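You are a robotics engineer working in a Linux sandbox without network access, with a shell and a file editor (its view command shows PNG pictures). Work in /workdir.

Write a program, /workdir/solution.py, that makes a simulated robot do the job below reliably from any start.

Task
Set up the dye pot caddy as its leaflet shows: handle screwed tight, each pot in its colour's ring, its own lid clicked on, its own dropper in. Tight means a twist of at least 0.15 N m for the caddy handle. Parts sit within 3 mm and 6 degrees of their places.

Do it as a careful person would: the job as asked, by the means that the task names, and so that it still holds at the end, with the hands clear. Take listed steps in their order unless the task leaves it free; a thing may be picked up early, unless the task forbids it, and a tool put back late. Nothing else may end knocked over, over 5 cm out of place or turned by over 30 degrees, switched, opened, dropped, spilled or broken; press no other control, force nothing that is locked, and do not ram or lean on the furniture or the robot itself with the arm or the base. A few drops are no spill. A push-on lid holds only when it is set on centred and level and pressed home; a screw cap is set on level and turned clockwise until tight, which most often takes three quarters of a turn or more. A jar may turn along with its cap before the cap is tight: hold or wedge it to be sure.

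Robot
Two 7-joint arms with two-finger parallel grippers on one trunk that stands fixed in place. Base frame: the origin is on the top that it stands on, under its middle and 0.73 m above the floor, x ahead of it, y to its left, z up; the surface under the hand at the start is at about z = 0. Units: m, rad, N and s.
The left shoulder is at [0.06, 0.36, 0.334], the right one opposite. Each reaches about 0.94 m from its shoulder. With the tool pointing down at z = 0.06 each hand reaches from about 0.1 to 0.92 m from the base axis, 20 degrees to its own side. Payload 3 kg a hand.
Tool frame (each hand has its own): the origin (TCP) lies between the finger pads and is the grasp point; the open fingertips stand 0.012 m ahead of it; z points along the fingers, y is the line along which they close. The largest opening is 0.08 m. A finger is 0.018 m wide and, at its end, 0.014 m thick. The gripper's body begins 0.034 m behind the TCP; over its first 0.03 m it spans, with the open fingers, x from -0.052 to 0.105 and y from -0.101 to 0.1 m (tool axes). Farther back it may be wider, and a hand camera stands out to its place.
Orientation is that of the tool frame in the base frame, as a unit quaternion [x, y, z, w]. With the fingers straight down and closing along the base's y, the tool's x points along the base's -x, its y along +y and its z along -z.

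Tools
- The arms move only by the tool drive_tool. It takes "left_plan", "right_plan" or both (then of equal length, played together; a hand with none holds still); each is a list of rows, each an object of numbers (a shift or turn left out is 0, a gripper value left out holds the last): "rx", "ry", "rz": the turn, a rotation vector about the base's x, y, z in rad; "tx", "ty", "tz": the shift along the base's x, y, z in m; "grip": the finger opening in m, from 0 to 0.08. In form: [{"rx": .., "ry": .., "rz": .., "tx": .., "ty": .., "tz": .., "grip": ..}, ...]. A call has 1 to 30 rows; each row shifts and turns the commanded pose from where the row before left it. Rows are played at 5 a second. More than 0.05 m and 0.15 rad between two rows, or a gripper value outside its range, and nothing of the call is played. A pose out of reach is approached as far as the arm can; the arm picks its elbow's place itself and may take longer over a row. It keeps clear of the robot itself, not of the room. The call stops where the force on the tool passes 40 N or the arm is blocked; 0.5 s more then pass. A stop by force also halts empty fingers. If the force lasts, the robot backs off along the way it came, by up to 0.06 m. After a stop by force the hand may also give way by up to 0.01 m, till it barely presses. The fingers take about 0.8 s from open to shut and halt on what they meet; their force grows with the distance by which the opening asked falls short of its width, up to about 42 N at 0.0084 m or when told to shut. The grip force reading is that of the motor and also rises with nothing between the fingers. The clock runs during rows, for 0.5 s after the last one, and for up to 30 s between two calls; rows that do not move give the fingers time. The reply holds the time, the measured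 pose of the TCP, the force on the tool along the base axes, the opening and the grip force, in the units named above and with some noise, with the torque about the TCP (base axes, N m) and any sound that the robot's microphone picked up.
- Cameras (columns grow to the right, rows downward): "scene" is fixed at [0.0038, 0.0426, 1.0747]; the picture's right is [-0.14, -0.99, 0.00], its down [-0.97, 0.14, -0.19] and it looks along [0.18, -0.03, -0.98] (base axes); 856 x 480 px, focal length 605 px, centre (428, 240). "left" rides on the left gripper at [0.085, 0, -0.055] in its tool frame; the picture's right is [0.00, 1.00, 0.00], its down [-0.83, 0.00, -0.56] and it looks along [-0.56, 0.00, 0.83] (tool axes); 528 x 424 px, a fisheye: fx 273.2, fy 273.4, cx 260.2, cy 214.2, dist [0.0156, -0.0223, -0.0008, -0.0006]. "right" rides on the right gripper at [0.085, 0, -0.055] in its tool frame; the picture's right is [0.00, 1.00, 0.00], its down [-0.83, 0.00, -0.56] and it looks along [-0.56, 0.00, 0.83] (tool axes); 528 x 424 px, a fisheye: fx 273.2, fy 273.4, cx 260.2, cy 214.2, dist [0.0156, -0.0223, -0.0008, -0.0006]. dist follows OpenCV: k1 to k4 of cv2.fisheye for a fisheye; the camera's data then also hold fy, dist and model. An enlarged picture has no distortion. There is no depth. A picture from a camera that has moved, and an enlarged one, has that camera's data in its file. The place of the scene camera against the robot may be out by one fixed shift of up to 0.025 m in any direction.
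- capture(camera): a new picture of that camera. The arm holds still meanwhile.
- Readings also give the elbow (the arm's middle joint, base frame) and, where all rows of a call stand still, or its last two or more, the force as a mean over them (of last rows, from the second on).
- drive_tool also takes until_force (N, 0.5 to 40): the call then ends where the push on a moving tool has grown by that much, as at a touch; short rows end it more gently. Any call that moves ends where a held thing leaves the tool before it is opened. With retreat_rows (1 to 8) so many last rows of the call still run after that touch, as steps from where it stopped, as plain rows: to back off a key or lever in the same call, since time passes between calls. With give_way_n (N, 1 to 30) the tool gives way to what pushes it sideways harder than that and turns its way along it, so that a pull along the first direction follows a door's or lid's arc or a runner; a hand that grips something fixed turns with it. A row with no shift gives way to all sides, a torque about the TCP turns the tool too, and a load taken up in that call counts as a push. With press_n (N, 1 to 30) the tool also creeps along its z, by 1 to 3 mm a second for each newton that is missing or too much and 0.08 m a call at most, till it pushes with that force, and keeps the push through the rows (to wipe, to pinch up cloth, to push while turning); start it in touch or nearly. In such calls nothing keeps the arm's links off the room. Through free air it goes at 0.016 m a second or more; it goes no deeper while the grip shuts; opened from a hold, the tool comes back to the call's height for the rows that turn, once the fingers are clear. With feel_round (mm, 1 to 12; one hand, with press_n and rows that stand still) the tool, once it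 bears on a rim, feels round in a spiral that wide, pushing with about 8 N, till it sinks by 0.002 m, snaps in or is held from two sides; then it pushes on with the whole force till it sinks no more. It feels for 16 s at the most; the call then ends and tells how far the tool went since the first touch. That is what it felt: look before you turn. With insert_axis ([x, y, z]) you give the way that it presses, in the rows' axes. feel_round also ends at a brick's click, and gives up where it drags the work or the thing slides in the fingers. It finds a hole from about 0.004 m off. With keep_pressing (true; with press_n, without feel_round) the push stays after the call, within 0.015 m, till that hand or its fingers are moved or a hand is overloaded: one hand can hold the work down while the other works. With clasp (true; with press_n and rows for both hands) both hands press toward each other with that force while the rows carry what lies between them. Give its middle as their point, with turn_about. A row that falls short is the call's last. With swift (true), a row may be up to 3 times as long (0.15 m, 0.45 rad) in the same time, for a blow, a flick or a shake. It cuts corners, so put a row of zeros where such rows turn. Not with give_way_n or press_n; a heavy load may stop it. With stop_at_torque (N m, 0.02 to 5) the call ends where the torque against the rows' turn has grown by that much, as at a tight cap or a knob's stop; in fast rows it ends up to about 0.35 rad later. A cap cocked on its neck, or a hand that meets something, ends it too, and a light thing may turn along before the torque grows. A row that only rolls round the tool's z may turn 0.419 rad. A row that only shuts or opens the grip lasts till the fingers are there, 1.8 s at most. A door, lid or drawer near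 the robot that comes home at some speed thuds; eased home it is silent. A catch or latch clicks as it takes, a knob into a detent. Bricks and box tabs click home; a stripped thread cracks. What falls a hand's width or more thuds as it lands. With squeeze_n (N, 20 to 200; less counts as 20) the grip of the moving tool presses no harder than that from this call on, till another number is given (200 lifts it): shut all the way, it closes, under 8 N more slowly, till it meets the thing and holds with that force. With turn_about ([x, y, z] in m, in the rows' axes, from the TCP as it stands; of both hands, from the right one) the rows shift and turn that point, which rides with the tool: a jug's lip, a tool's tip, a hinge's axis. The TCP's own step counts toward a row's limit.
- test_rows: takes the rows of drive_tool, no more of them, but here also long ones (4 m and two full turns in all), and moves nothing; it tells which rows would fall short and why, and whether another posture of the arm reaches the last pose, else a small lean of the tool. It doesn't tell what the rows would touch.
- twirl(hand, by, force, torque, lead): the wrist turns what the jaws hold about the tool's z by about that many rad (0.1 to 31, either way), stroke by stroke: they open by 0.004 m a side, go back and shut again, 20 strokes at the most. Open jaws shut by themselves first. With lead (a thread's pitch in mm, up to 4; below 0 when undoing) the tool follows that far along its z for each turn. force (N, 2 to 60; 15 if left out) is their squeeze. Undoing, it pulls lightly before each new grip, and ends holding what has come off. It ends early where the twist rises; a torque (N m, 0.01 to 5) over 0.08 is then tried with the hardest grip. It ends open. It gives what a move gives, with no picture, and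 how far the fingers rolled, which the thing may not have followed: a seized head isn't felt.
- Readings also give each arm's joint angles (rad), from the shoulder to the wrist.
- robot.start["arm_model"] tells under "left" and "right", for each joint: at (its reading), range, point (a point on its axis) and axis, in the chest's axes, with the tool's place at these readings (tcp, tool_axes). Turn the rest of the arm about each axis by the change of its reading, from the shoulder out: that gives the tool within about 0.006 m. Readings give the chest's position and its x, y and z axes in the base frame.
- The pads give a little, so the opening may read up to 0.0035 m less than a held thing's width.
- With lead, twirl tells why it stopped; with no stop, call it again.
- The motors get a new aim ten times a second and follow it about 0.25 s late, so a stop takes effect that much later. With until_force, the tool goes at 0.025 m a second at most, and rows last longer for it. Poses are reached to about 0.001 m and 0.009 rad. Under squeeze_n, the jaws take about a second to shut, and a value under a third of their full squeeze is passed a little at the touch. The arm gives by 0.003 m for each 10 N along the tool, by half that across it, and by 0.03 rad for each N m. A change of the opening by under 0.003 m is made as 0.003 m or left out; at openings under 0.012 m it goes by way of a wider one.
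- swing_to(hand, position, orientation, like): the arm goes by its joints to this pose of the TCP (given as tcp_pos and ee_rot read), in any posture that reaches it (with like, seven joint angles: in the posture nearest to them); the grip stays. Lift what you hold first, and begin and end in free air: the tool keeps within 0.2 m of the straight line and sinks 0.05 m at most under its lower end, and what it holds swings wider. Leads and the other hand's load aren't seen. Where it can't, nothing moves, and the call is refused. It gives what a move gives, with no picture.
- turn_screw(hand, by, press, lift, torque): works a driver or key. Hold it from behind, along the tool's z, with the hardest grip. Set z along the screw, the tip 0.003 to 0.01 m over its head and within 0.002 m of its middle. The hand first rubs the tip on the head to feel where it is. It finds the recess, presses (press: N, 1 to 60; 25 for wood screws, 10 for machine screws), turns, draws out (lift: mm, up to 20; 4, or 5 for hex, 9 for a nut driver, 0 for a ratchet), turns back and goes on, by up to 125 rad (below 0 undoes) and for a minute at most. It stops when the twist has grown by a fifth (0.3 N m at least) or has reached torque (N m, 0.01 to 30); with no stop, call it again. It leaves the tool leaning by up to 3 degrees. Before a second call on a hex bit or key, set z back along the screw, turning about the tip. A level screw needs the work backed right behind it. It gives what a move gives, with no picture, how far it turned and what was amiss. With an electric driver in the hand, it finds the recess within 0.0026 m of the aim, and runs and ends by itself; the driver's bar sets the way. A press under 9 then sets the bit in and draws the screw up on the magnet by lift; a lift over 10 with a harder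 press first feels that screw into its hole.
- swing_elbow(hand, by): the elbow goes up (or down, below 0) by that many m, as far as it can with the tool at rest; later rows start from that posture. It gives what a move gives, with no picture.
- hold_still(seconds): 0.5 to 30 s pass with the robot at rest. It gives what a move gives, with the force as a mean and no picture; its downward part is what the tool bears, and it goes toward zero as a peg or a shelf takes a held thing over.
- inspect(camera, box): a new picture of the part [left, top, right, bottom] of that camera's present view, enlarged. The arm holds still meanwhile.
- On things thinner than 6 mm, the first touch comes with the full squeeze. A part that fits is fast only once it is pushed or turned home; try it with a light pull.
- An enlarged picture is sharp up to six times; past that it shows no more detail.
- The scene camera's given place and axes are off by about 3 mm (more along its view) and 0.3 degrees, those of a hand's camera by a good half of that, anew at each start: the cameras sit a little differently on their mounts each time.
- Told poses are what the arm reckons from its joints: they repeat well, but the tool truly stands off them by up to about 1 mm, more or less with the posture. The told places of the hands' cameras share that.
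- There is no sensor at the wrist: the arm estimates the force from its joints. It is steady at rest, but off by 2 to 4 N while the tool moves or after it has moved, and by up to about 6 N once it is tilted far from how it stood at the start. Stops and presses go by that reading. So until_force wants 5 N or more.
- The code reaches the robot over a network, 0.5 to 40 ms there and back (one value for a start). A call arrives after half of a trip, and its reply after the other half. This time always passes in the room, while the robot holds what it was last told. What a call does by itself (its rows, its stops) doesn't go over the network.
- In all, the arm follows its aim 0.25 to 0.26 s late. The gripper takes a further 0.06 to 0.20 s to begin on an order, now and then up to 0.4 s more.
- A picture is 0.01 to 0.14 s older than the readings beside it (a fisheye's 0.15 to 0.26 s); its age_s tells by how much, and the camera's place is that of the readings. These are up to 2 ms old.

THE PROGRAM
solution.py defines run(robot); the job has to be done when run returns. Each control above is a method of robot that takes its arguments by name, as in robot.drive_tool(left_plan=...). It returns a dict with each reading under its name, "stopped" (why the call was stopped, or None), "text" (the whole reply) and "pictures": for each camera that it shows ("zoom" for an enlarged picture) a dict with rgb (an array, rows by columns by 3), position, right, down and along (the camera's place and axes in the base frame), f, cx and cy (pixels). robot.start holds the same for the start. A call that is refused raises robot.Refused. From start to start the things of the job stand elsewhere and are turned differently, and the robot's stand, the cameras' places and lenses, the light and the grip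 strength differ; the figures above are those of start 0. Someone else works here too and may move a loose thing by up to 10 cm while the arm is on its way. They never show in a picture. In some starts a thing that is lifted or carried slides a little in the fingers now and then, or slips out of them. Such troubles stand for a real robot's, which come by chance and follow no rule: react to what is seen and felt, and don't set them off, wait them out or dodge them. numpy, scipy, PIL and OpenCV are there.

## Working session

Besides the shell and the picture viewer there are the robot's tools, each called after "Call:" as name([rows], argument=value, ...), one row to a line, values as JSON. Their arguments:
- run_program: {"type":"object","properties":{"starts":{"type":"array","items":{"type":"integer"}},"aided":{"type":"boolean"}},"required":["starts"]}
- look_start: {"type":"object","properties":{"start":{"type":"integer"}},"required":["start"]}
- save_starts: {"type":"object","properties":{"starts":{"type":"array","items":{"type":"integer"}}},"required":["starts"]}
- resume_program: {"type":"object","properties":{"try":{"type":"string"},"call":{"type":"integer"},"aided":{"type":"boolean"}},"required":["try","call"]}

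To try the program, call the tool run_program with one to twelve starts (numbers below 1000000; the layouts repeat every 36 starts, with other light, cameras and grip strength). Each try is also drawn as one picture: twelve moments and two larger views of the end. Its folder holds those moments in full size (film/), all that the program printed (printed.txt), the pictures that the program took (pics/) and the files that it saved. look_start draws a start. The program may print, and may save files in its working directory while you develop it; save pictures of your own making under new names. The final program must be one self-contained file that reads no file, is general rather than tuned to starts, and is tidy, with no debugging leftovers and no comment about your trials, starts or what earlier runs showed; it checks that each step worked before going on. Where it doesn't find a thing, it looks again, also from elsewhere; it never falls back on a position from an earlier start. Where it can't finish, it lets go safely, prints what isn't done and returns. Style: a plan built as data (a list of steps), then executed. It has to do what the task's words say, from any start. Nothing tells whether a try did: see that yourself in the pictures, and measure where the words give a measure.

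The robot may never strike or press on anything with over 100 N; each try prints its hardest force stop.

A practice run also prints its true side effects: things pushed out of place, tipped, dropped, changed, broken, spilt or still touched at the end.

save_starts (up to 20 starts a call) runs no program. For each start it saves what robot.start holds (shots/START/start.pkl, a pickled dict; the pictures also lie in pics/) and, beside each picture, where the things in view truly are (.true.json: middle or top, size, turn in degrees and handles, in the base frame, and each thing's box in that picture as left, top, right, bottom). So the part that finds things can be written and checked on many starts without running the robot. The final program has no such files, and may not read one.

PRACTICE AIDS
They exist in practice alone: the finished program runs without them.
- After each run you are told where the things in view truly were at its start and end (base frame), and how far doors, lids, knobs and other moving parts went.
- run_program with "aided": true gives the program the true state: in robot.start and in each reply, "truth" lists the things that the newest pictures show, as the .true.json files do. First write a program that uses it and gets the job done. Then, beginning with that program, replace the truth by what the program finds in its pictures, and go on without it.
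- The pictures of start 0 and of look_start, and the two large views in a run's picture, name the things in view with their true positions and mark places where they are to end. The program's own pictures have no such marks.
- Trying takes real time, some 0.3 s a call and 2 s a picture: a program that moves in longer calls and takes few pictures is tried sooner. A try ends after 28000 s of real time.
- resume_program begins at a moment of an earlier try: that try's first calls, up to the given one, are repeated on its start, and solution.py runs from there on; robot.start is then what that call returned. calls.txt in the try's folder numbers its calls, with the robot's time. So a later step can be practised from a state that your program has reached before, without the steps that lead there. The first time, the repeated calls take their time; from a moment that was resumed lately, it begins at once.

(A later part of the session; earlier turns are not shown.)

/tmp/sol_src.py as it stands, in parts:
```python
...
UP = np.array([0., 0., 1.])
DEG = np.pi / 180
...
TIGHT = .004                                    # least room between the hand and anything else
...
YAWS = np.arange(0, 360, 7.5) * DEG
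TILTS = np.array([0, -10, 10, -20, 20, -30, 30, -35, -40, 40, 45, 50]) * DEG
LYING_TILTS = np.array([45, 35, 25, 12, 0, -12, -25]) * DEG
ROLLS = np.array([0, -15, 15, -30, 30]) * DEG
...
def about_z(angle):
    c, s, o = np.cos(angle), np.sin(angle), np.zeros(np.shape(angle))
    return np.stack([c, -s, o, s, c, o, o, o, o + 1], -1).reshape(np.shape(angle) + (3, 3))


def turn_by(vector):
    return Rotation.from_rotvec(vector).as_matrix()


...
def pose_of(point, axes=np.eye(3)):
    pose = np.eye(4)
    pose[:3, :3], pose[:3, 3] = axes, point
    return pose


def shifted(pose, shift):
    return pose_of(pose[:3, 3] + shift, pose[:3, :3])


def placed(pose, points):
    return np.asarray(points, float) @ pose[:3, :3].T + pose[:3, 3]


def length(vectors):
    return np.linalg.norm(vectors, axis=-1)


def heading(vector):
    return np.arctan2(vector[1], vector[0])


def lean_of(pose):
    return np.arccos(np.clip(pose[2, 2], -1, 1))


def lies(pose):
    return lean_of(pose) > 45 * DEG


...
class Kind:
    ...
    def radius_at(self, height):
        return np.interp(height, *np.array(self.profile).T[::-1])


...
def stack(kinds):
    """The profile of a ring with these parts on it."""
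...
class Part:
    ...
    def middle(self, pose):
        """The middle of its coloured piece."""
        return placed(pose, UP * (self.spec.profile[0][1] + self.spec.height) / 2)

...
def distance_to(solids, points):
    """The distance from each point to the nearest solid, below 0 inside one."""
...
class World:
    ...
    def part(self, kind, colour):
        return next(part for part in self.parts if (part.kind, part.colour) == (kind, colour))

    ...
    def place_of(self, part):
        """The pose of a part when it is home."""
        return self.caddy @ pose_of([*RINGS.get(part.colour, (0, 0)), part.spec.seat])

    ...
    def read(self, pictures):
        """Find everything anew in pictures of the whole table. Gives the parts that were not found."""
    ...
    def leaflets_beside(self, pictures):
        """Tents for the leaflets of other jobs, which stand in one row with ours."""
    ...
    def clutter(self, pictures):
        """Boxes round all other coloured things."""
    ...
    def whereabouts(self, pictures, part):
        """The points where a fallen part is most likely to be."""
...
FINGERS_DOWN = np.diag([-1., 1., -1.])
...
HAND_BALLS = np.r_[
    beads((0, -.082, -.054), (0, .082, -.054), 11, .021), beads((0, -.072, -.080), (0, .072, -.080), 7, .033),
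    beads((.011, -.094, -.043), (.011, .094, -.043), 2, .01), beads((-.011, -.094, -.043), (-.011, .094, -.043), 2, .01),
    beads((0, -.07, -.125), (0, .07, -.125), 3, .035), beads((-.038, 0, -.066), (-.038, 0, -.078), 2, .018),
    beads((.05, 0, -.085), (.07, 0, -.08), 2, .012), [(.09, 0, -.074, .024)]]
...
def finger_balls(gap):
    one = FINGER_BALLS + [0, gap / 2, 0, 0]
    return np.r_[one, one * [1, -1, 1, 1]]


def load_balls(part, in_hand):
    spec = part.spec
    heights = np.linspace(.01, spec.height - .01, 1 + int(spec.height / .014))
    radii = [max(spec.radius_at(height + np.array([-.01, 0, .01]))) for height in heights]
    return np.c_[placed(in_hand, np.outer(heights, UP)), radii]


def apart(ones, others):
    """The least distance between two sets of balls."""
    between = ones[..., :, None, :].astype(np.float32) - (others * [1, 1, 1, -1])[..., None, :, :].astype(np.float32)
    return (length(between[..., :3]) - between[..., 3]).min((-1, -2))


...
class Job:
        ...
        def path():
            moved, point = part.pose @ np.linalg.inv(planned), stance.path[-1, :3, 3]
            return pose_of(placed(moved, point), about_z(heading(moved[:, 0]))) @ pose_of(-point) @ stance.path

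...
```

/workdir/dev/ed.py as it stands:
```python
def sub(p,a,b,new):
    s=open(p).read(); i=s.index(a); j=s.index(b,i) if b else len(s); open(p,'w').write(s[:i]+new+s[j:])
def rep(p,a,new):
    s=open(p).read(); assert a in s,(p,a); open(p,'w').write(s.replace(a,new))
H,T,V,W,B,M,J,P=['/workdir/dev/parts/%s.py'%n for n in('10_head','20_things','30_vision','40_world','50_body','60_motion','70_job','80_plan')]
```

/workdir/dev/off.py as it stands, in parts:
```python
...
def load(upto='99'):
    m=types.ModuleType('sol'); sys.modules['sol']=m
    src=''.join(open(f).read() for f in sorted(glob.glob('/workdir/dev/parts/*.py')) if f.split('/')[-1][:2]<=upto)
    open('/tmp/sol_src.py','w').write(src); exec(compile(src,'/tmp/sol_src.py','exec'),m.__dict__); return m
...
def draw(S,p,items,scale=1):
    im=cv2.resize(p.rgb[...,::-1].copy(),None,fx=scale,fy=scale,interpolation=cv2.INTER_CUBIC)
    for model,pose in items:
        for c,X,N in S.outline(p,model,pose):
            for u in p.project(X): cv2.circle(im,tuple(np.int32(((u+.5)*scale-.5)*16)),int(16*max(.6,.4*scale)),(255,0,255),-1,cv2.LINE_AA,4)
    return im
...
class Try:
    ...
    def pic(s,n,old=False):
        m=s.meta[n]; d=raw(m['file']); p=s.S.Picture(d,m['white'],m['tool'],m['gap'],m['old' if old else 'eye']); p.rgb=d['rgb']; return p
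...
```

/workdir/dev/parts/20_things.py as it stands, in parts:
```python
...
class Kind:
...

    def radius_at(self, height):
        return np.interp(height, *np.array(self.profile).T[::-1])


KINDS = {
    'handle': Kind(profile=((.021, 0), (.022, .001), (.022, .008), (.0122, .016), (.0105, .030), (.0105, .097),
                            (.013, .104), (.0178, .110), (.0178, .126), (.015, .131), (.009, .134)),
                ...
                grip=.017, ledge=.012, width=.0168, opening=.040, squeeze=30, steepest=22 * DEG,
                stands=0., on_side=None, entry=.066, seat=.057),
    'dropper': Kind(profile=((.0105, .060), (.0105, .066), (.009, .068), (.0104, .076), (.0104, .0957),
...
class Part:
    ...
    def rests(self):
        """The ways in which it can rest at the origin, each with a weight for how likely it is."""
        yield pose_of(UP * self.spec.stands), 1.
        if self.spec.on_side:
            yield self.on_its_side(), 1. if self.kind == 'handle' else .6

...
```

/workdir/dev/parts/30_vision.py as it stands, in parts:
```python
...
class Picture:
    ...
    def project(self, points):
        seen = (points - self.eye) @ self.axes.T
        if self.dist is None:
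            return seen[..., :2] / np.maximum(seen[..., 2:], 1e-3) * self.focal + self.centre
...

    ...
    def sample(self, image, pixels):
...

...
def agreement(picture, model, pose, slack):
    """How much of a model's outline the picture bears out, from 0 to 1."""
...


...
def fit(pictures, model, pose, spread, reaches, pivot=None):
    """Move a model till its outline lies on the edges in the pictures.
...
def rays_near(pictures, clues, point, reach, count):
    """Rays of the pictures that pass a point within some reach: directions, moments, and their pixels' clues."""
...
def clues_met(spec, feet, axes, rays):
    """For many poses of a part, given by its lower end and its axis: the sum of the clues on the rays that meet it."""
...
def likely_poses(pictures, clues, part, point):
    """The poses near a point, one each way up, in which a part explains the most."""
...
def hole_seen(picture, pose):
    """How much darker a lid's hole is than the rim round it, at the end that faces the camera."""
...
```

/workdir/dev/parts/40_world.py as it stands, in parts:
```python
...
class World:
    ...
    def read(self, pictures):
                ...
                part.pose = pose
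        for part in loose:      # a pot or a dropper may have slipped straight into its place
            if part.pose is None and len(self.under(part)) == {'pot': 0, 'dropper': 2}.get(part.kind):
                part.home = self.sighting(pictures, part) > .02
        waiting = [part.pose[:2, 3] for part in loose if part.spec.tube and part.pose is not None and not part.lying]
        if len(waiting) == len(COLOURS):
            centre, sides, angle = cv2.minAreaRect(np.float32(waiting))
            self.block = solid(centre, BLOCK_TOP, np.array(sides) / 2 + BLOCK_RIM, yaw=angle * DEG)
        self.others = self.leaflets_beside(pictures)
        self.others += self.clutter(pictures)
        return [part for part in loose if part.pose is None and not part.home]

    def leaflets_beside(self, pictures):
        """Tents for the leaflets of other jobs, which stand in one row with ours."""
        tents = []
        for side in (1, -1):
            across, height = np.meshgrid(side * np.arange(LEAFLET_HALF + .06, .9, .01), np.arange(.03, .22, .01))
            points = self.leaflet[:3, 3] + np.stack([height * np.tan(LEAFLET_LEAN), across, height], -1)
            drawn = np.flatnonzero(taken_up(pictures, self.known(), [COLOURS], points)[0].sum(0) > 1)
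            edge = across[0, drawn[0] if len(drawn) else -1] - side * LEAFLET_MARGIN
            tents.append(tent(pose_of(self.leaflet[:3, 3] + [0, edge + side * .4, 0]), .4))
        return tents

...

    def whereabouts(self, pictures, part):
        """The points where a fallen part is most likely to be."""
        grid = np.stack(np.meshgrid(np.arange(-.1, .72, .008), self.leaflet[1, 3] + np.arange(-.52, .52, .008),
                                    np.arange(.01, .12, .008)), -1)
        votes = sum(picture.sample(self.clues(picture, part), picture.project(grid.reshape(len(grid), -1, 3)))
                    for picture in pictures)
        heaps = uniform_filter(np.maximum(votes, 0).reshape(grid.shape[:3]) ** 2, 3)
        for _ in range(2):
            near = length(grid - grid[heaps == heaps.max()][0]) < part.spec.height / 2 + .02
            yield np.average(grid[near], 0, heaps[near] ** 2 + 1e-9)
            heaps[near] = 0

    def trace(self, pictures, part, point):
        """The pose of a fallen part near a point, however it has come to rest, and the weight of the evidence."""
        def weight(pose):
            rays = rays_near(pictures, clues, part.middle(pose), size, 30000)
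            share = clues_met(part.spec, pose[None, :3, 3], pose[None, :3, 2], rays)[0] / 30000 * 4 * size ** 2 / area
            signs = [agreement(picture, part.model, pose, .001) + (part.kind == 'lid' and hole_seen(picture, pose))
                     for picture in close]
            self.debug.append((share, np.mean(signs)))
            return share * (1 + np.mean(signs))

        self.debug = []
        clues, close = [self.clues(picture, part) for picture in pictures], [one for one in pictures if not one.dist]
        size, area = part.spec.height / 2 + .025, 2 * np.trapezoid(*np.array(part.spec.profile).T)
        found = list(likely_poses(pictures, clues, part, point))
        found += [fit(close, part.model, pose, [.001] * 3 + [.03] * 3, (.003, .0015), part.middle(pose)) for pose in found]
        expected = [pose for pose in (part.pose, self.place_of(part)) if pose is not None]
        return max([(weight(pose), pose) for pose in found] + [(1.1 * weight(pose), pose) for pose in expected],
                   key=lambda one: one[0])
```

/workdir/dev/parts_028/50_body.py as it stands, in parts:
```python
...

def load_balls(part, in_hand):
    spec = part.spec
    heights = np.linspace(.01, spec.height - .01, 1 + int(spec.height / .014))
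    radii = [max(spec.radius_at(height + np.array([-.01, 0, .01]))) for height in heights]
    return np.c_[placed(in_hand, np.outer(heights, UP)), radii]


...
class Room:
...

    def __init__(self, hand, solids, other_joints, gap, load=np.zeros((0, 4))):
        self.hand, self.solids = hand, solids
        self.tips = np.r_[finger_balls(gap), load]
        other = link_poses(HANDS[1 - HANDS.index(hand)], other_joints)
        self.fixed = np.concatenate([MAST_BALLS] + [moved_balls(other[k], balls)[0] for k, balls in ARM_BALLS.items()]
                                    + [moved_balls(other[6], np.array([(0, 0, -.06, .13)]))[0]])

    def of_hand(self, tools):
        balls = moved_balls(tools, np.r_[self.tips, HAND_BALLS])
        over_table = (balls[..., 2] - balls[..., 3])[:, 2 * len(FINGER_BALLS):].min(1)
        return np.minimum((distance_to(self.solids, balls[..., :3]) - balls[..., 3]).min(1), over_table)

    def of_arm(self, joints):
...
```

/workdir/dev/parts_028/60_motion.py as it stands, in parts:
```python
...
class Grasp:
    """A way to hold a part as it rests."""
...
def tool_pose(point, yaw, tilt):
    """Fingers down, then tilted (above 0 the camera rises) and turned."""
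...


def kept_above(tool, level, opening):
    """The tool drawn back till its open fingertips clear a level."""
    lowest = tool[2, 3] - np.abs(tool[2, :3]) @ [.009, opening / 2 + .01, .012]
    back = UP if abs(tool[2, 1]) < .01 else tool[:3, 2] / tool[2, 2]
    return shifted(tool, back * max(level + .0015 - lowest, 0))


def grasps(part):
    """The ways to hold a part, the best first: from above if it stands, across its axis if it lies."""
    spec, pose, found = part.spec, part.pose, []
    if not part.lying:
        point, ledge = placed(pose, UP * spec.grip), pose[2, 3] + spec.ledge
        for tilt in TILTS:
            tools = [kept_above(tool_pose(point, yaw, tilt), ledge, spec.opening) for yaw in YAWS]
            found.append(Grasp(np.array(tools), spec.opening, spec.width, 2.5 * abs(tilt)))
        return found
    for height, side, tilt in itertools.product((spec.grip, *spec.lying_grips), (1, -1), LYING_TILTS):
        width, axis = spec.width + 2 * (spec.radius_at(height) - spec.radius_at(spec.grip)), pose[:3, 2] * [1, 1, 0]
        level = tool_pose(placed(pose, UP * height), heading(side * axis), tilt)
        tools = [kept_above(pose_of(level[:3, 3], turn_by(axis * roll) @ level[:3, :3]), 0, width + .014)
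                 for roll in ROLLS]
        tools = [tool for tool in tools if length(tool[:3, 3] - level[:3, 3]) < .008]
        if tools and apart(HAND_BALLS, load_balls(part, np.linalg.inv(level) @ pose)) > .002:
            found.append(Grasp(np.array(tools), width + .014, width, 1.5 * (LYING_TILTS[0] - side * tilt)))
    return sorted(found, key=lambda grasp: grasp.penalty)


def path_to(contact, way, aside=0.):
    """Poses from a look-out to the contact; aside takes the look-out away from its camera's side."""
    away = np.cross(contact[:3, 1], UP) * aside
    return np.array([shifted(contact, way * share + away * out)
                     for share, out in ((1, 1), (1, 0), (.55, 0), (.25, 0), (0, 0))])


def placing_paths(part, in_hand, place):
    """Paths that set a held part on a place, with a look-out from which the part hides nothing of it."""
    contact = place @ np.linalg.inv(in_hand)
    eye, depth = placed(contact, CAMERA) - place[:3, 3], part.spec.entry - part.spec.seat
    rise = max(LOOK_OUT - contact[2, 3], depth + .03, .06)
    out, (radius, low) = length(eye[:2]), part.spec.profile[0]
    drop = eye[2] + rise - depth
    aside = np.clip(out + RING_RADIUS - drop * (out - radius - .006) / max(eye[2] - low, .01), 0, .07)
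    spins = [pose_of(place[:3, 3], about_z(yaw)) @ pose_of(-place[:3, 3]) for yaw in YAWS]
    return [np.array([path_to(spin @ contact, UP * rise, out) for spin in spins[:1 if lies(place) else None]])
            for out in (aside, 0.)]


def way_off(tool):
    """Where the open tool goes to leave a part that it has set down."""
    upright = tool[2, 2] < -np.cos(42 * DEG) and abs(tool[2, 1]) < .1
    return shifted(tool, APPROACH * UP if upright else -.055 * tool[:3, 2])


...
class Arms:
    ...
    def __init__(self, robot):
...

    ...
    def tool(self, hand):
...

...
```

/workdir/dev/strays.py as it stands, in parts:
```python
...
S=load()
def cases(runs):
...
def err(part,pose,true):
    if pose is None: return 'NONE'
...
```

```bash
cd /workdir; cat dev/montage.py; python - <<'E'
import sys,glob; sys.path.insert(0,'dev')
import cv2,numpy as np
ims=[]
for r in ('318','319'):
    fs=sorted(glob.glob(f'runs/030_start{r}/pics/*.png'),key=lambda f:int(f.split('/')[-1].split('_')[0]))
    for f in fs[-5:-3]+fs[-2:-1]: ims.append(cv2.resize(cv2.imread(f),(400,330)))
cv2.imwrite('/tmp/m.png',np.vstack([np.hstack(ims[:3]),np.hstack(ims[3:])]))
E
sed -n '/^ *27[0-9] /,/^ *28[6] /p' runs/030_start319/log.txt | cut -c1-200
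```

```text
import cv2, numpy as np, sys
def montage(files,out,cols=3,scale=0.75,labels=None):
    ims=[]
    for i,f in enumerate(files):
        im=cv2.imread(f) if isinstance(f,str) else f.copy()
        im=cv2.resize(im,None,fx=scale,fy=scale,interpolation=cv2.INTER_AREA if scale<1 else cv2.INTER_CUBIC)
        if labels: cv2.putText(im,str(labels[i]),(5,20),0,0.7,(255,0,255),2)
        ims.append(im)
    h=max(i.shape[0] for i in ims); w=max(i.shape[1] for i in ims)
    rows=(len(ims)+cols-1)//cols
    M=np.zeros((rows*h,cols*w,3),np.uint8)
    for i,im in enumerate(ims):
        r,c=divmod(i,cols); M[r*h:r*h+im.shape[0],c*w:c*w+im.shape[1]]=im
    cv2.imwrite(out,M)
if __name__=='__main__':
    for k in range(3):
        s=list(range(k*12,k*12+12))
        montage([f'shots/{i}/pics/000_scene.png' for i in s],f'view/m{k}.png',labels=s)
 270  401.1     drive l [0 0 0 0 0 0]  -> p [ 0.4455 -0.0747  0.0537] F [-1. -0. -0.] gap 0.0737   
 271  402.9     drive l [0.     0.     0.0801 0.     0.     0.    ]  -> p [ 0.4456 -0.0746  0.1338] F [ 2.  0. -1.] gap 0.0737   
 272  402.9     inspect l {'box': [187, 141, 332, 286]} 
 272  402.9 check_home   score 0.97 0.64
 272  402.9 fit_part done 
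 272  402.9 fit_part ========== green pot
 272  402.9 take green pot 267 options
 273  405.6     swing l dq 0.00  -> p [ 0.4443 -0.0755  0.193 ] F [-0.  0.  0.] gap 0.0737   
 274  407.2     swing l dq 0.00  -> p [ 0.1879 -0.2826  0.1265] F [-0. -1. -1.] gap 0.0737   
 275  407.2     test_rows l  SHORT row 3, 4, 5 (row 3: the arm would meet the robot's body; short by 0.006 m and 0.0 rad; no clear posture reaches the last pose from here; it does with the tool turned
 276  409.4     swing l dq 0.02  -> p [ 0.2589 -0.1981  0.1119] F [-0. -0. -0.] gap 0.0737   
 277  410.5     swing l dq 0.01  -> p [ 0.2012 -0.2825  0.1258] F [ 0. -0.  0.] gap 0.0737   
 278  410.5     test_rows l  
 278  410.5 take_stance left yaw -180 tilt -10 roll 0 cost 1.71 q [ 0.72  0.75  0.7   1.73 -0.38  0.88 -1.61] 
 280  411.5     capture l  
 281  411.5     inspect l {'box': [189, 119, 332, 262]} 
 281  411.5 look_at green pot moved 0.8   score 0.84
 282  413.2     drive l [-0.0068 -0.0008 -0.036  -0.0023  0.0003 -0.0038]  -> p [ 0.1943 -0.2834  0.0899] F [ 0.  1. -0.] gap 0.0737   
 283  415.9     drive l [-0.0074  0.0004 -0.0432  0.0005  0.0003  0.006 ] {'until_force': 9} -> p [ 0.1875 -0.2831  0.0503] F [ 0. -0. -0.] gap 0.0737   
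 284  416.7     drive l [-0.0006  0.0001 -0.0036 -0.0005  0.0003 -0.006 ] {'until_force': 9} -> p [ 0.1875 -0.2831  0.0504] F [ 0. -0. -0.] gap 0.0737   
 284  416.7 take TROUBLE the fingers met something on the way to the green pot
 284  416.7 recover !!!!!!
 285  418.4     drive l [ 0.0132  0.0001  0.0751 -0.0005  0.0003 -0.006 ]  -> p [ 0.2004 -0.2829  0.1247] F [-0. -2. -0.] gap 0.0737   
 286  419.6     drive l [0 0 0 0 0 0]  -> p [ 0.2005 -0.2827  0.1256] F [-0. -2. -1.] gap 0.0797   
```

View /tmp/m.png

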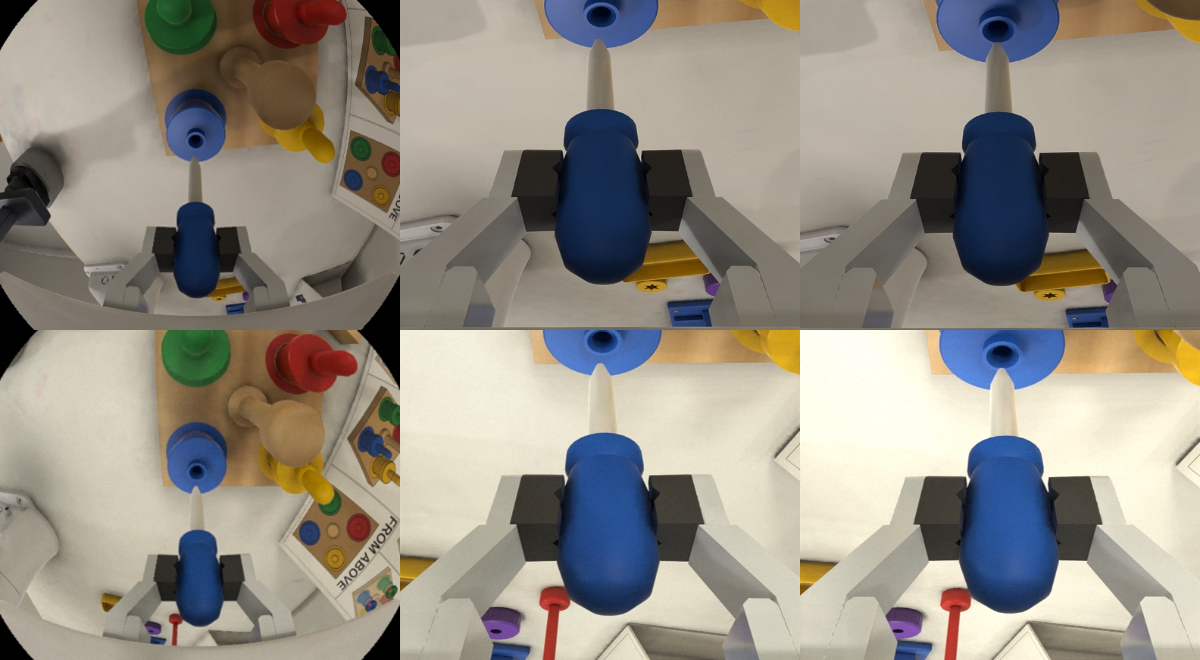

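```bash
cd /workdir; cp -r dev/parts dev/parts_030; python - <<'E'
import sys; sys.path.insert(0,'dev')
from ed import *
# things
rep(T,"stands=0., on_side=None, entry=.066","stands=0., on_side=(.0289, 0.), entry=.066")
rep(T,"""        \"\"\"The ways in which it can rest at the origin, each with a weight for how likely it is.\"\"\"
        yield pose_of(UP * self.spec.stands), 1.
        if self.spec.on_side:
""","""        \"\"\"The ways in which it usually rests, at the origin, each with a weight for how likely it is.\"\"\"
        yield pose_of(UP * self.spec.stands), 1.
        if self.kind != 'lid':
""")
# body
sub(B,"def load_balls","def load_balls",'''def lowest_tip(tools, gap):
    """The height of the lowest corner of the fingertips."""
    return tools[..., 2, 3] - np.abs(tools[..., 2, :3]) @ [.009, gap / 2 + .01, .012]


''')
sub(B,"    def __init__(self, hand, solids, other_joints","        other = link_poses",'''    def __init__(self, hand, solids, other_joints, gap, load=np.zeros((0, 4)), snug=False):
        """snug: the fingers may come closer to things than is usual."""
        self.hand, self.solids, self.gap = hand, solids, gap
        self.tips = np.r_[finger_balls(gap) - [0, 0, 0, TIGHT * snug], load]
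''')
rep(B,"""        return np.minimum((distance_to(self.solids, balls[..., :3]) - balls[..., 3]).min(1), over_table)
""","""        over_table[lowest_tip(tools, self.gap) < -.002] = 0
        return np.minimum((distance_to(self.solids, balls[..., :3]) - balls[..., 3]).min(1), over_table)
""")
# motion
sub(M,"def kept_above","def path_to",'''def kept_above(tool, level, opening):
    """The tool drawn back till its open fingertips clear a level."""
    back = UP if abs(tool[2, 1]) < .01 else tool[:3, 2] / tool[2, 2]
    return shifted(tool, back * max(level + .0015 - lowest_tip(tool, opening), 0))


def end_grasps(part, upturned=False):
    """The ways to hold a part by its upper end, or by the lower one where that is up."""
    spec, frame, ledge = part.spec, part.pose, part.spec.ledge
    width = spec.width_at(spec.height - spec.grip if upturned else spec.grip)
    opening = width + .014 if part.astray or upturned else spec.opening
    if upturned:
        frame, ledge = frame @ pose_of(UP * spec.height, FINGERS_DOWN), 0.
    for tilt in TILTS:
        tools = [frame @ kept_above(tool_pose(UP * spec.grip, yaw, tilt), ledge, opening) for yaw in YAWS]
        tools = [tool for tool in tools if tool[2, 2] < -.3]
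        if tools:
            yield Grasp(np.array(tools), opening, width, 2.5 * abs(tilt))


def side_grasps(part):
    """The ways to hold a lying part across its axis."""
    spec, pose, axis = part.spec, part.pose, part.pose[:3, 2]
    for height, side, tilt in itertools.product((spec.grip, *spec.lying_grips), (1, -1), LYING_TILTS):
        width, point = spec.width_at(height), placed(pose, UP * height)
        level, floor = tool_pose(point, heading(side * axis), tilt), part.astray * max(point[2] - width / 2, 0)
        tools = [kept_above(pose_of(point, turn_by(axis * roll) @ level[:3, :3]), floor, width + .014)
                 for roll in ROLLS]
        tools = [tool for tool in tools if length(tool[:3, 3] - point) < .008]
        if tools and apart(HAND_BALLS, load_balls(part, np.linalg.inv(level) @ pose)) > .002:
            yield Grasp(np.array(tools), width + .014, width, 1.5 * (LYING_TILTS[0] - side * tilt))


def grasps(part):
    """The ways to hold a part as it rests, the best first."""
    lean, (upright, upturned) = lean_of(part.pose) / DEG, (100, 100) if part.kind == 'lid' else (45, 135)
    found = side_grasps(part) if upright < lean < upturned else end_grasps(part, lean >= upturned)
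    return sorted(found, key=lambda grasp: grasp.penalty)


''')
sub(M,"    spins = [pose_of(place","def way_off",'''    spins = [place @ pose_of(0, about_z(yaw)) @ np.linalg.inv(place) for yaw in YAWS]
    return [np.array([path_to(spin @ contact, UP * rise, out) for spin in spins]) for out in (aside * (not lies(place)), 0.)]


''')
rep(T,"""    def radius_at(self, height):
        return np.interp(height, *np.array(self.profile).T[::-1])
""","""    def radius_at(self, height):
        return np.interp(height, *np.array(self.profile).T[::-1])

    def width_at(self, height):
        return self.width + 2 * (self.radius_at(height) - self.radius_at(self.grip))
""")
E
grep -n "def placing_paths" -A14 dev/parts/60_motion.py; cat dev/why.py dev/fake.py
```

```text
78:def placing_paths(part, in_hand, place):
79-    """Paths that set a held part on a place, with a look-out from which the part hides nothing of it."""
80-    contact = place @ np.linalg.inv(in_hand)
81-    eye, depth = placed(contact, CAMERA) - place[:3, 3], part.spec.entry - part.spec.seat
82-    rise = max(LOOK_OUT - contact[2, 3], depth + .03, .06)
83-    out, (radius, low) = length(eye[:2]), part.spec.profile[0]
84-    drop = eye[2] + rise - depth
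85-    aside = np.clip(out + RING_RADIUS - drop * (out - radius - .006) / max(eye[2] - low, .01), 0, .07)
86-    spins = [place @ pose_of(0, about_z(yaw)) @ np.linalg.inv(place) for yaw in YAWS]
87-    return [np.array([path_to(spin @ contact, UP * rise, out) for spin in spins]) for out in (aside * (not lies(place)), 0.)]
88-
89-
90-def way_off(tool):
91-    """Where the open tool goes to leave a part that it has set down."""
92-    upright = tool[2, 2] < -np.cos(42 * DEG) and abs(tool[2, 1]) < .1
import sys; sys.path.insert(0,'/workdir/dev')
from fake import *
def job_for(r):
    s=int(r.split('start')[1].strip('/'))
    start=pickle.load(open(f'/workdir/shots/{s%36}/start.pkl','rb'))
    class R: pass
    R.start=start; job=FakeJob(R); job.arms=FakeArms(start); job.arms.job=job; job.notes=[]; job.worst=0
    job.world=saved_world(sorted(glob.glob(r+'/world*.pkl'))[0]); job.arms.q={h:S.PARKED.copy() for h in S.HANDS}
    return job
def best(job,part,hand,tools,opening):
    room=job.room(hand,opening,[part]); out=[]
    hc=room.of_hand(tools)
    for T,c in zip(tools,hc):
        if c<-.03: continue
        q=S.postures(hand,T)
        if len(q):
            q=q[::3]; a=room.of_arm(q); k=np.argmax(a); out.append((a[k],c,np.degrees(S.heading(T[:,1]))-90,q[k]))
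    return hc.max(),sorted(out,key=lambda o:-o[0])
if __name__=='__main__':
    np.set_printoptions(precision=2,suppress=True)
    job=job_for(sys.argv[1]); part=job.world.part(sys.argv[2],sys.argv[3])
    for p in job.world.parts:
        if p is part or p.kind==part.kind: break
        p.home=True
    for g in S.grasps(part):
        for hand in S.HANDS:
            hc,o=best(job,part,hand,g.tools,g.opening); T=g.tools[0]
            if o: print(hand[0],'tilt %.0f pen %.1f h %.3f'%(np.degrees(np.arctan2(T[2,0],-T[2,2])),g.penalty,(np.linalg.inv(part.pose)@T)[2,3]),'handmax %.3f'%hc,'n ik',len(o),'best arm %.3f hand %.3f yaw %.0f'%o[0][:3],o[0][3],'stances',len(job.picking(part,hand,g)))
# kinematic dry run of the planner on true layouts
import sys,time,pickle; sys.path.insert(0,'/workdir/dev')
from off import *
from scipy.spatial.transform import Rotation
S=load()
EXTRA={3:[('lid',.185,-.352)],9:[('lid',.078,-.195)],11:[('lid',.208,-.444)],15:[('pot',.08,.099),('lid',.151,-.082)],19:[('pot',.072,.132)]}
OTHERS=pickle.load(open('/workdir/dev/others.pkl','rb'))
def true_world(s,W):
    T=things(s); rng=np.random.default_rng(s)
    g=lambda n:[t for t in T if t['name']==n]
    c=g('pot caddy')[0]; W.caddy=S.pose_of([*c['centre'][:2],0],S.about_z(np.radians(c['yaw'])))
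    l=g('dye pot caddy leaflet')[0]; W.leaflet=S.pose_of([l['centre'][0]-.0965,l['centre'][1],0])
    h=g('caddy handle')[0]; a=np.radians(h['yaw'])
    W.handle.pose=S.pose_of([*(np.array(h['centre'][:2])-.067*np.array([np.cos(a),np.sin(a)])),0],S.about_z(a))@list(W.handle.rests())[1][0]
    for kind,n in (('pot','dye pot'),('lid','pot lid'),('dropper','dropper')):
        pts=[t['centre'][:2] for t in g(n)]+[e[1:] for e in EXTRA.get(s,[]) if e[0]==kind]
        for col,p in zip(rng.permutation(S.COLOURS),pts):
            part=W.part(kind,str(col)); part.pose=S.pose_of([*p,part.spec.stands])
    b=g('dropper block')[0]; W.block=S.solid(b['centre'],.04,np.array(b['size'][:2])/2,yaw=np.radians(b['yaw']))
    W.others=OTHERS.get(s) or [S.tent(S.pose_of(W.leaflet[:3,3]+[0,sd*.95,0]),.4) for sd in (1,-1)]
class FakeArms(S.Arms):
    def __init__(s,start):
        s.q={h:np.array(start[h+'_joint angles']) for h in S.HANDS}; s.g={h:.08 for h in S.HANDS}; s.heard=[]; s.log=[]; s.way=0; s.job=None
    def tool(s,h): return S.link_poses(h,s.q[h])[6,0]
    def joints(s,h): return s.q[h]
    def gap(s,h): return s.g[h]
    def push(s,h): return 0
    def call(s,n,**k): return {'stopped':None}
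    def drive(s,h,rows,**o):
        T=s.tool(h)
        for r in rows:
            T=S.pose_of(T[:3,3]+[r.get(k,0) for k in('tx','ty','tz')],S.turn_by([r.get(k,0) for k in('rx','ry','rz')])@T[:3,:3])
            q,ok=S.follow(h,s.q[h][None],T[None]); s.q[h]=q[0]
            if not ok[0]: s.log.append('short')
            if 'grip' in r: s.g[h]=r['grip'] or s.job.last.width
        if 'stop_at_torque' in o: return 'torque'
    def swing(s,h,q): s.way+=np.abs(q-s.q[h]).max(); s.q[h]=q; s.log.append('s')
    def picture(s,h,of=None): return None
class FakeJob(S.Job):
    def survey(s): s.look_round(S.VIEWS); s.fresh=True
    def check_surroundings(s): pass
    def look_at(s,p): return 0
    def look_in_hand(s): pass
    def look_at_caddy(s,*a): pass
    def check_home(s,p): return True
    def look_at_place(s,p): return s.world.place_of(p)
    def seat(s,p,place,feel_round): s.lower(place,p.spec.entry-p.spec.seat); return True
    def height_over(s,place):
        h=super().height_over(place); return h
    def take_stance(s,o):
        r=super().take_stance(o)
        if r: s.last=r.grasp or s.last; s.worst=max(s.worst,r.cost)
        else: s.notes.append('NONE')
        return r
    def take(s,part,o):
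        super().take(part,o); T=s.tool; s.notes.append(('' if part is s.cur else part.kind+':')+'%s%+.0f'%(s.hand[0],np.degrees(np.arctan2(T[2,0],-T[2,2])))+('R%.0f'%np.degrees(np.arcsin(T[2,1])) if abs(T[2,1])>.05 else ''))
def saved_world(f):
    d=pickle.load(open(f,'rb')); W=S.World()
    for p,(pose,home) in zip(W.parts,d['parts']): p.pose,p.home=pose,home
    W.caddy,W.leaflet,W.block,W.others=d['caddy'],d['leaflet'],d['block'],d['others']; return W
def dry(s,W=None):
    start=pickle.load(open(f'/workdir/shots/{s%36}/start.pkl','rb'))
    class R: pass
    R.start=start; job=FakeJob(R); job.arms=FakeArms(start); job.arms.job=job; job.notes=[]; job.worst=0
    t0=time.time(); out=[]
    job.start()
    if W is None: true_world(s,job.world)
    else: job.world=W
    for part in job.world.parts:
        job.cur=part; job.notes=[]
        if part.pose is None: out.append('?'); part.home=True; continue
        p0=part.pose[:2,3].round(2)
        try: job.fit_part(part); out.append(','.join(job.notes))
        except S.Trouble as e:
            out.append(f'[{part} {p0}: {job.notes} {e}]'); part.home=True; job.hold=None; job.way_out=None
            job.arms.q={h:S.PARKED.copy() for h in S.HANDS}
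    job.finish()
    print(s,*out,'| swings',job.arms.log.count('s'),'short',job.arms.log.count('short'),'way %.0f'%job.arms.way,'worst %.1f'%job.worst,'t %.0f'%(time.time()-t0),flush=True)
if __name__=='__main__':
    for s in sys.argv[1:]:
        if s.isdigit(): dry(int(s))
        else: dry(int(s.split('start')[1].strip('/')),saved_world(sorted(glob.glob(s+'/world*.pkl'))[0]))
```

```bash
cd /workdir; python - <<'E'
import sys; sys.path.insert(0,'dev')
from ed import *
rep(M,"for out in (aside * (not lies(place)), 0.)]","for out in (aside, 0.)]")
# world
sub(W,"        self.others = self.leaflets_beside(pictures)\n","    def leaflets_beside",'''        return [part for part in loose if part.pose is None and not part.home]

    def read_others(self, pictures):
        """Find all that does not belong to the job."""
        self.others = self.leaflets_beside(pictures)
        self.others += self.clutter(pictures)
        self.strangers = self.strangers or self.others

''')
sub(W,"    def whereabouts",None,'''    def whereabouts(self, pictures, part):
        """Points at which a fallen part may be, the most likely first."""
        grid = np.stack(np.meshgrid(np.arange(-.1, .72, .008), self.leaflet[1, 3] + np.arange(-.52, .52, .008),
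                                    np.arange(.01, .12, .008)), -1)
        votes = sum(picture.sample(self.clues(picture, part), picture.project(grid.reshape(len(grid), -1, 3)))
                    for picture in pictures)
        heaps = uniform_filter(np.maximum(votes, 0).reshape(grid.shape[:3]) ** 2, 3)
        points = [] if part.pose is None else [part.middle(part.pose)]
        for _ in range(2):
            near = length(grid - grid[heaps == heaps.max()][0]) < part.spec.height / 2 + .02
            points.append(np.average(grid[near], 0, heaps[near] ** 2 + 1e-9))
            heaps[near] = 0
        points.insert(-1, part.middle(self.place_of(part)))
        return [point for k, point in enumerate(points) if all(length(point - other) > .04 for other in points[:k])]

    def trace(self, pictures, close, part, point):
        """The pose of a fallen part near a point, however it has come to rest, and the weight of the evidence."""
        def weight(pose):
            rays = rays_near(close, clues[-len(close):], part.middle(pose), size, 20000)
            share = clues_met(spec, pose[None, :3, 3], pose[None, :3, 2], rays)[0] / 20000 * 4 * size ** 2 / area
            signs = [agreement(picture, part.model, pose, .001) + (part.kind == 'lid' and hole_seen(picture, pose))
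                     for picture in close]
            self.debug.append((share, np.mean(signs)))
            return share * (1 + np.mean(signs))

        self.debug = []
        spec, clues = part.spec, [self.clues(picture, part) for picture in pictures + close]
        size, area = spec.height / 2 + .025, max(2 * np.trapezoid(*np.array(spec.profile).T), np.pi * spec.radius ** 2)
        found = list(likely_poses(pictures + close, clues, part, point))
        found += [fit(close, part.model, pose, [.001] * 3 + [.03] * 3, (.003, .0015), part.middle(pose))
                  for pose in found]
        expected = [pose for pose in (part.pose, self.place_of(part)) if pose is not None]
        return max([(weight(pose), pose) for pose in found] + [(1.1 * weight(pose), pose) for pose in expected],
                   key=lambda one: one[0])
''')
E
python - <<'E'
import re
s=open('/workdir/dev/strays.py').read()
s=s[:s.index("if __name__")]+'''if __name__=='__main__':
    for t,d,W,part,A,B,C,clean in cases(sys.argv[1:]):
        pics=[t.pic(n) for n in A]; pts=np.array(W.whereabouts(pics,part)); close=[t.pic(n) for n in C]
        if not close: continue
        tc=np.array(d['true']['centre']); k=np.argmin(S.length(pts-tc)); pt=pts[k] if S.length(pts[k]-tc)<.07 else tc
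        t0=time.time(); w,p2=W.trace(pics,close,part,pt)
        t.poses[d['part']]=p2
        print(t.R[-2:],'%-10s'%(part.colour[0]+' '+part.kind),'' if clean else '*','z%d'%(tc[2]*1e3),k,int(S.length(pts-tc)[k]*1e3),len(C),err(part,p2,d['true'])[4:].replace('.','').replace('tilt',''),'%.2f'%w,' '.join('%d/%d'%(a*100,b*100) for a,b in W.debug),'H' if S.length(part.middle(W.place_of(part))-tc)<.035 else '',flush=True)
        pickle.dump(t.poses,open(t.R+'/traced.pkl','wb'))
'''
open('/workdir/dev/strays.py','w').write(s)
E
export OMP_NUM_THREADS=1; (python dev/strays.py runs/029_start{0,1,4,9} > /tmp/s1.txt 2>&1 &  python dev/strays.py runs/029_start{11,13,15,18} > /tmp/s2.txt 2>&1; wait); cat /tmp/s1.txt /tmp/s2.txt | sed 's/  */ /g' | sort -k3,3 -s
```

```text
t0 r dropper z58 0 20 4 [0 0 1] 9/ 9 1.66 84/92 86/78 85/93 87/85 0/0 
t0 y dropper z11 0 32 3 [ 1 0 -1] 90/ 90 1.84 93/56 99/84 96/59 99/85 0/0 
t1 r dropper z51 0 21 4 [-0 0 -0] 87/ 90 1.42 77/68 78/44 79/79 78/49 0/0 
t1 y dropper z11 0 30 4 [-1 -1 1] 88/ 90 1.84 96/83 86/54 98/87 88/57 0/0 
t4 r dropper z11 0 22 3 [-0 1 1] 89/ 90 1.77 91/79 86/52 94/88 86/51 0/0 
t4 y dropper z72 0 26 4 [ 0 -0 0] 0/ 0 0.68 42/36 45/44 43/41 45/46 43/43 H
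t4 g dropper z72 0 26 4 [ 1 2 55] 177/ 0 0.70 44/44 46/43 45/46 47/46 42/39 H
t4 b dropper z11 0 28 3 [ 37 -22 3] 93/ 90 1.50 80/63 78/43 82/81 80/55 0/0 
t9 g dropper z11 2 32 3 [ 0 1 -0] 92/ 90 1.78 93/82 86/55 95/87 86/56 0/0 
t9 b dropper * z11 2 26 4 [1 1 8] 103/ 90 1.23 75/53 73/43 77/58 75/45 0/0 
11 r dropper z11 0 28 4 [-0 1 -0] 91/ 90 1.81 93/79 88/53 96/87 87/54 0/0 
11 y dropper z38 0 30 4 [-1 -0 1] 131/130 1.09 59/71 39/17 61/76 44/24 0/0 
11 g dropper z11 0 21 4 [-0 -2 1] 92/ 90 0.91 49/36 53/46 53/44 57/57 0/0 
13 r dropper z66 0 28 4 [-1 2 2] 45/ 42 0.97 60/49 56/36 61/56 57/37 -22/3 
13 g dropper z11 0 24 4 [1 0 1] 89/ 90 1.51 87/64 82/38 88/70 82/39 0/0 
13 b dropper z10 0 30 4 [0 0 1] 89/ 90 1.28 73/67 67/44 74/71 68/45 0/0 
15 r dropper z11 1 185 3 [-5 0 3] 95/ 90 0.45 32/24 34/29 31/40 33/36 0/0 
15 y dropper z11 0 32 4 [ 1 1 -1] 90/ 90 1.63 91/64 86/46 92/76 87/47 0/0 
15 b dropper z58 0 22 4 [-5 4 53] 172/ 7 1.57 81/84 84/66 82/86 87/80 0/0 
18 r dropper z11 0 30 4 [-4 1 9] 102/ 90 1.06 70/41 68/27 71/47 69/33 0/0 
18 y dropper z11 0 43 4 [ 0 0 -1] 88/ 90 1.83 97/86 86/52 97/87 91/56 0/0 
18 g dropper z58 0 20 4 [ 1 1 54] 179/ 2 1.54 77/89 81/82 78/91 83/85 0/0 
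18 b dropper z65 0 29 4 [-0 0 1] 41/ 41 0.95 62/52 59/32 62/52 59/34 -5/3 
t0 w handle z20 0 24 4 [1 0 0] 92/ 92 1.85 98/81 84/39 99/85 85/42 0/0 
t1 w handle z20 0 28 4 [ 0 -1 1] 92/ 92 1.87 101/84 88/37 100/85 89/42 0/0 
t4 w handle z67 0 25 4 [-0 -0 1] 0/ 0 1.54 82/74 65/26 85/81 69/29 0/0 
t9 w handle z31 0 45 4 [-0 -0 -1] 103/103 1.05 63/56 49/23 64/62 52/26 0/0 
11 w handle z20 0 22 4 [ 1 1 -1] 92/ 92 1.94 98/74 88/34 103/86 93/45 0/0 
13 w handle z20 0 34 3 [1 1 1] 92/ 92 1.84 99/77 88/39 101/81 91/42 0/0 
15 w handle z20 0 34 4 [-0 -0 1] 92/ 92 1.78 95/77 81/34 97/82 86/41 0/0 
18 w handle z20 0 29 4 [-0 1 -1] 92/ 92 1.35 75/76 68/38 76/77 71/43 0/0 
t0 r lid z11 0 10 2 [1 1 1] 1/ 0 2.36 92/151 81/33 92/154 83/41 0/0 
t0 y lid z11 0 11 4 [ 0 0 -1] 2/ 0 2.16 89/128 73/80 91/137 77/68 0/0 
t0 g lid z69 1 1 4 [0 0 1] 3/ 0 0.25 10/32 10/104 10/41 11/120 9/116 H
t0 b lid z69 1 0 4 [0 2 1] 7/ 0 0.22 10/46 10/91 10/62 10/107 8/119 H
t1 r lid z11 0 7 4 [-0 -1 2] 177/180 2.32 85/49 94/115 88/66 95/142 0/0 
t1 y lid z11 0 5 4 [-1 0 1] 1/ 0 2.23 89/138 71/63 90/146 78/63 0/0 
t1 g lid z11 0 8 4 [0 0 0] 2/ 0 2.22 89/137 75/61 90/146 81/51 0/0 
t1 b lid z11 0 306 3 [-0 0 2] 2/ 0 2.17 89/133 79/48 89/141 84/52 0/0 
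t9 r lid z69 0 23 4 [-1 -0 -1] 0/ 0 0.19 8/73 9/29 9/88 9/27 8/114 H
t9 y lid z69 0 28 4 [ 1 0 -1] 0/ 0 0.21 12/34 10/69 12/32 10/87 9/106 H
t9 g lid z35 1 33 4 [ 3 -12 6] 33/ 0 0.01 0/19 0/10 0/33 0/10 -4/4 H
t9 b lid * z35 1 33 4 [ -8 -13 -16] 147/ 0 0.00 0/0 0/12 0/9 0/24 -11/2 H
13 r lid z11 0 12 4 [1 0 2] 179/180 2.20 86/55 93/115 87/59 94/132 0/0 
13 y lid z69 0 27 4 [ 0 0 -1] 0/ 0 0.20 9/27 9/61 11/37 10/69 8/111 H
13 g lid z26 0 6 4 [ 1 -0 1] 35/ 36 1.90 83/73 78/129 83/84 79/140 -1/11 
13 b lid z11 0 8 4 [ 1 -1 1] 2/ 0 2.07 85/132 77/61 86/140 80/54 -2/8 
15 r lid z11 2 8 4 [-1 0 1] 1/ 0 1.99 84/105 74/53 85/132 78/53 -2/10 
15 b lid z11 0 8 4 [1 0 0] 2/ 0 2.28 88/139 76/78 90/151 79/69 0/0 
15 g lid z11 0 9 4 [-0 0 -1] 1/ 0 2.12 87/139 65/81 87/141 67/85 0/0 
18 r lid z11 0 10 4 [0 0 1] 1/ 0 2.19 85/126 74/51 88/147 87/61 0/0 
18 y lid z11 0 8 4 [-0 1 1] 176/180 2.33 84/52 92/137 87/67 94/147 0/0 
18 g lid z38 0 8 4 [-0 1 -1] 158/157 1.20 58/41 63/55 60/64 64/85 -2/14 
18 b lid z33 0 5 4 [-0 0 0] 4/ 0 2.16 88/122 94/62 90/139 96/69 -2/8 
15 r pot z53 0 15 4 [-1 1 -1] 1/ 0 1.76 105/63 94/33 106/64 95/37 0/4 
15 y pot z43 1 11 4 [-19 8 9] 45/ 50 0.38 34/8 34/8 34/12 34/9 7/3 H
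15 g pot z24 0 3 3 [-1 -0 1] 89/ 87 1.79 100/67 87/33 101/76 87/35 -13/2 
15 b pot z24 0 5 2 [-2 -0 1] 78/ 87 1.67 99/57 93/39 101/64 94/43 0/0 
```

```bash
cd /workdir; cat > dev/seestray.py <<'E'
import sys; sys.path.insert(0,'/workdir/dev')
from strays import *
ims=[]
for spec in sys.argv[1:]:
    r,col,kind=spec.split(':')
    for t,d,W,part,A,B,C,clean in cases(['runs/'+r]):
        poses=pickle.load(open(t.R+'/traced.pkl','rb'))
        if part.colour[0]==col and part.kind==kind:
            row=[cv2.resize(draw(S,t.pic(n),[(part.whole_model,poses[d['part']])]),(330,330)) for n in C]
            ims.append(np.hstack(row+[np.zeros((330,330,3),np.uint8)]*(4-len(row))))
cv2.imwrite('/tmp/m.png',np.vstack(ims))
E
python dev/seestray.py 029_start15:y:pot 029_start4:b:dropper 029_start15:r:dropper
```

```text
(no output)
```

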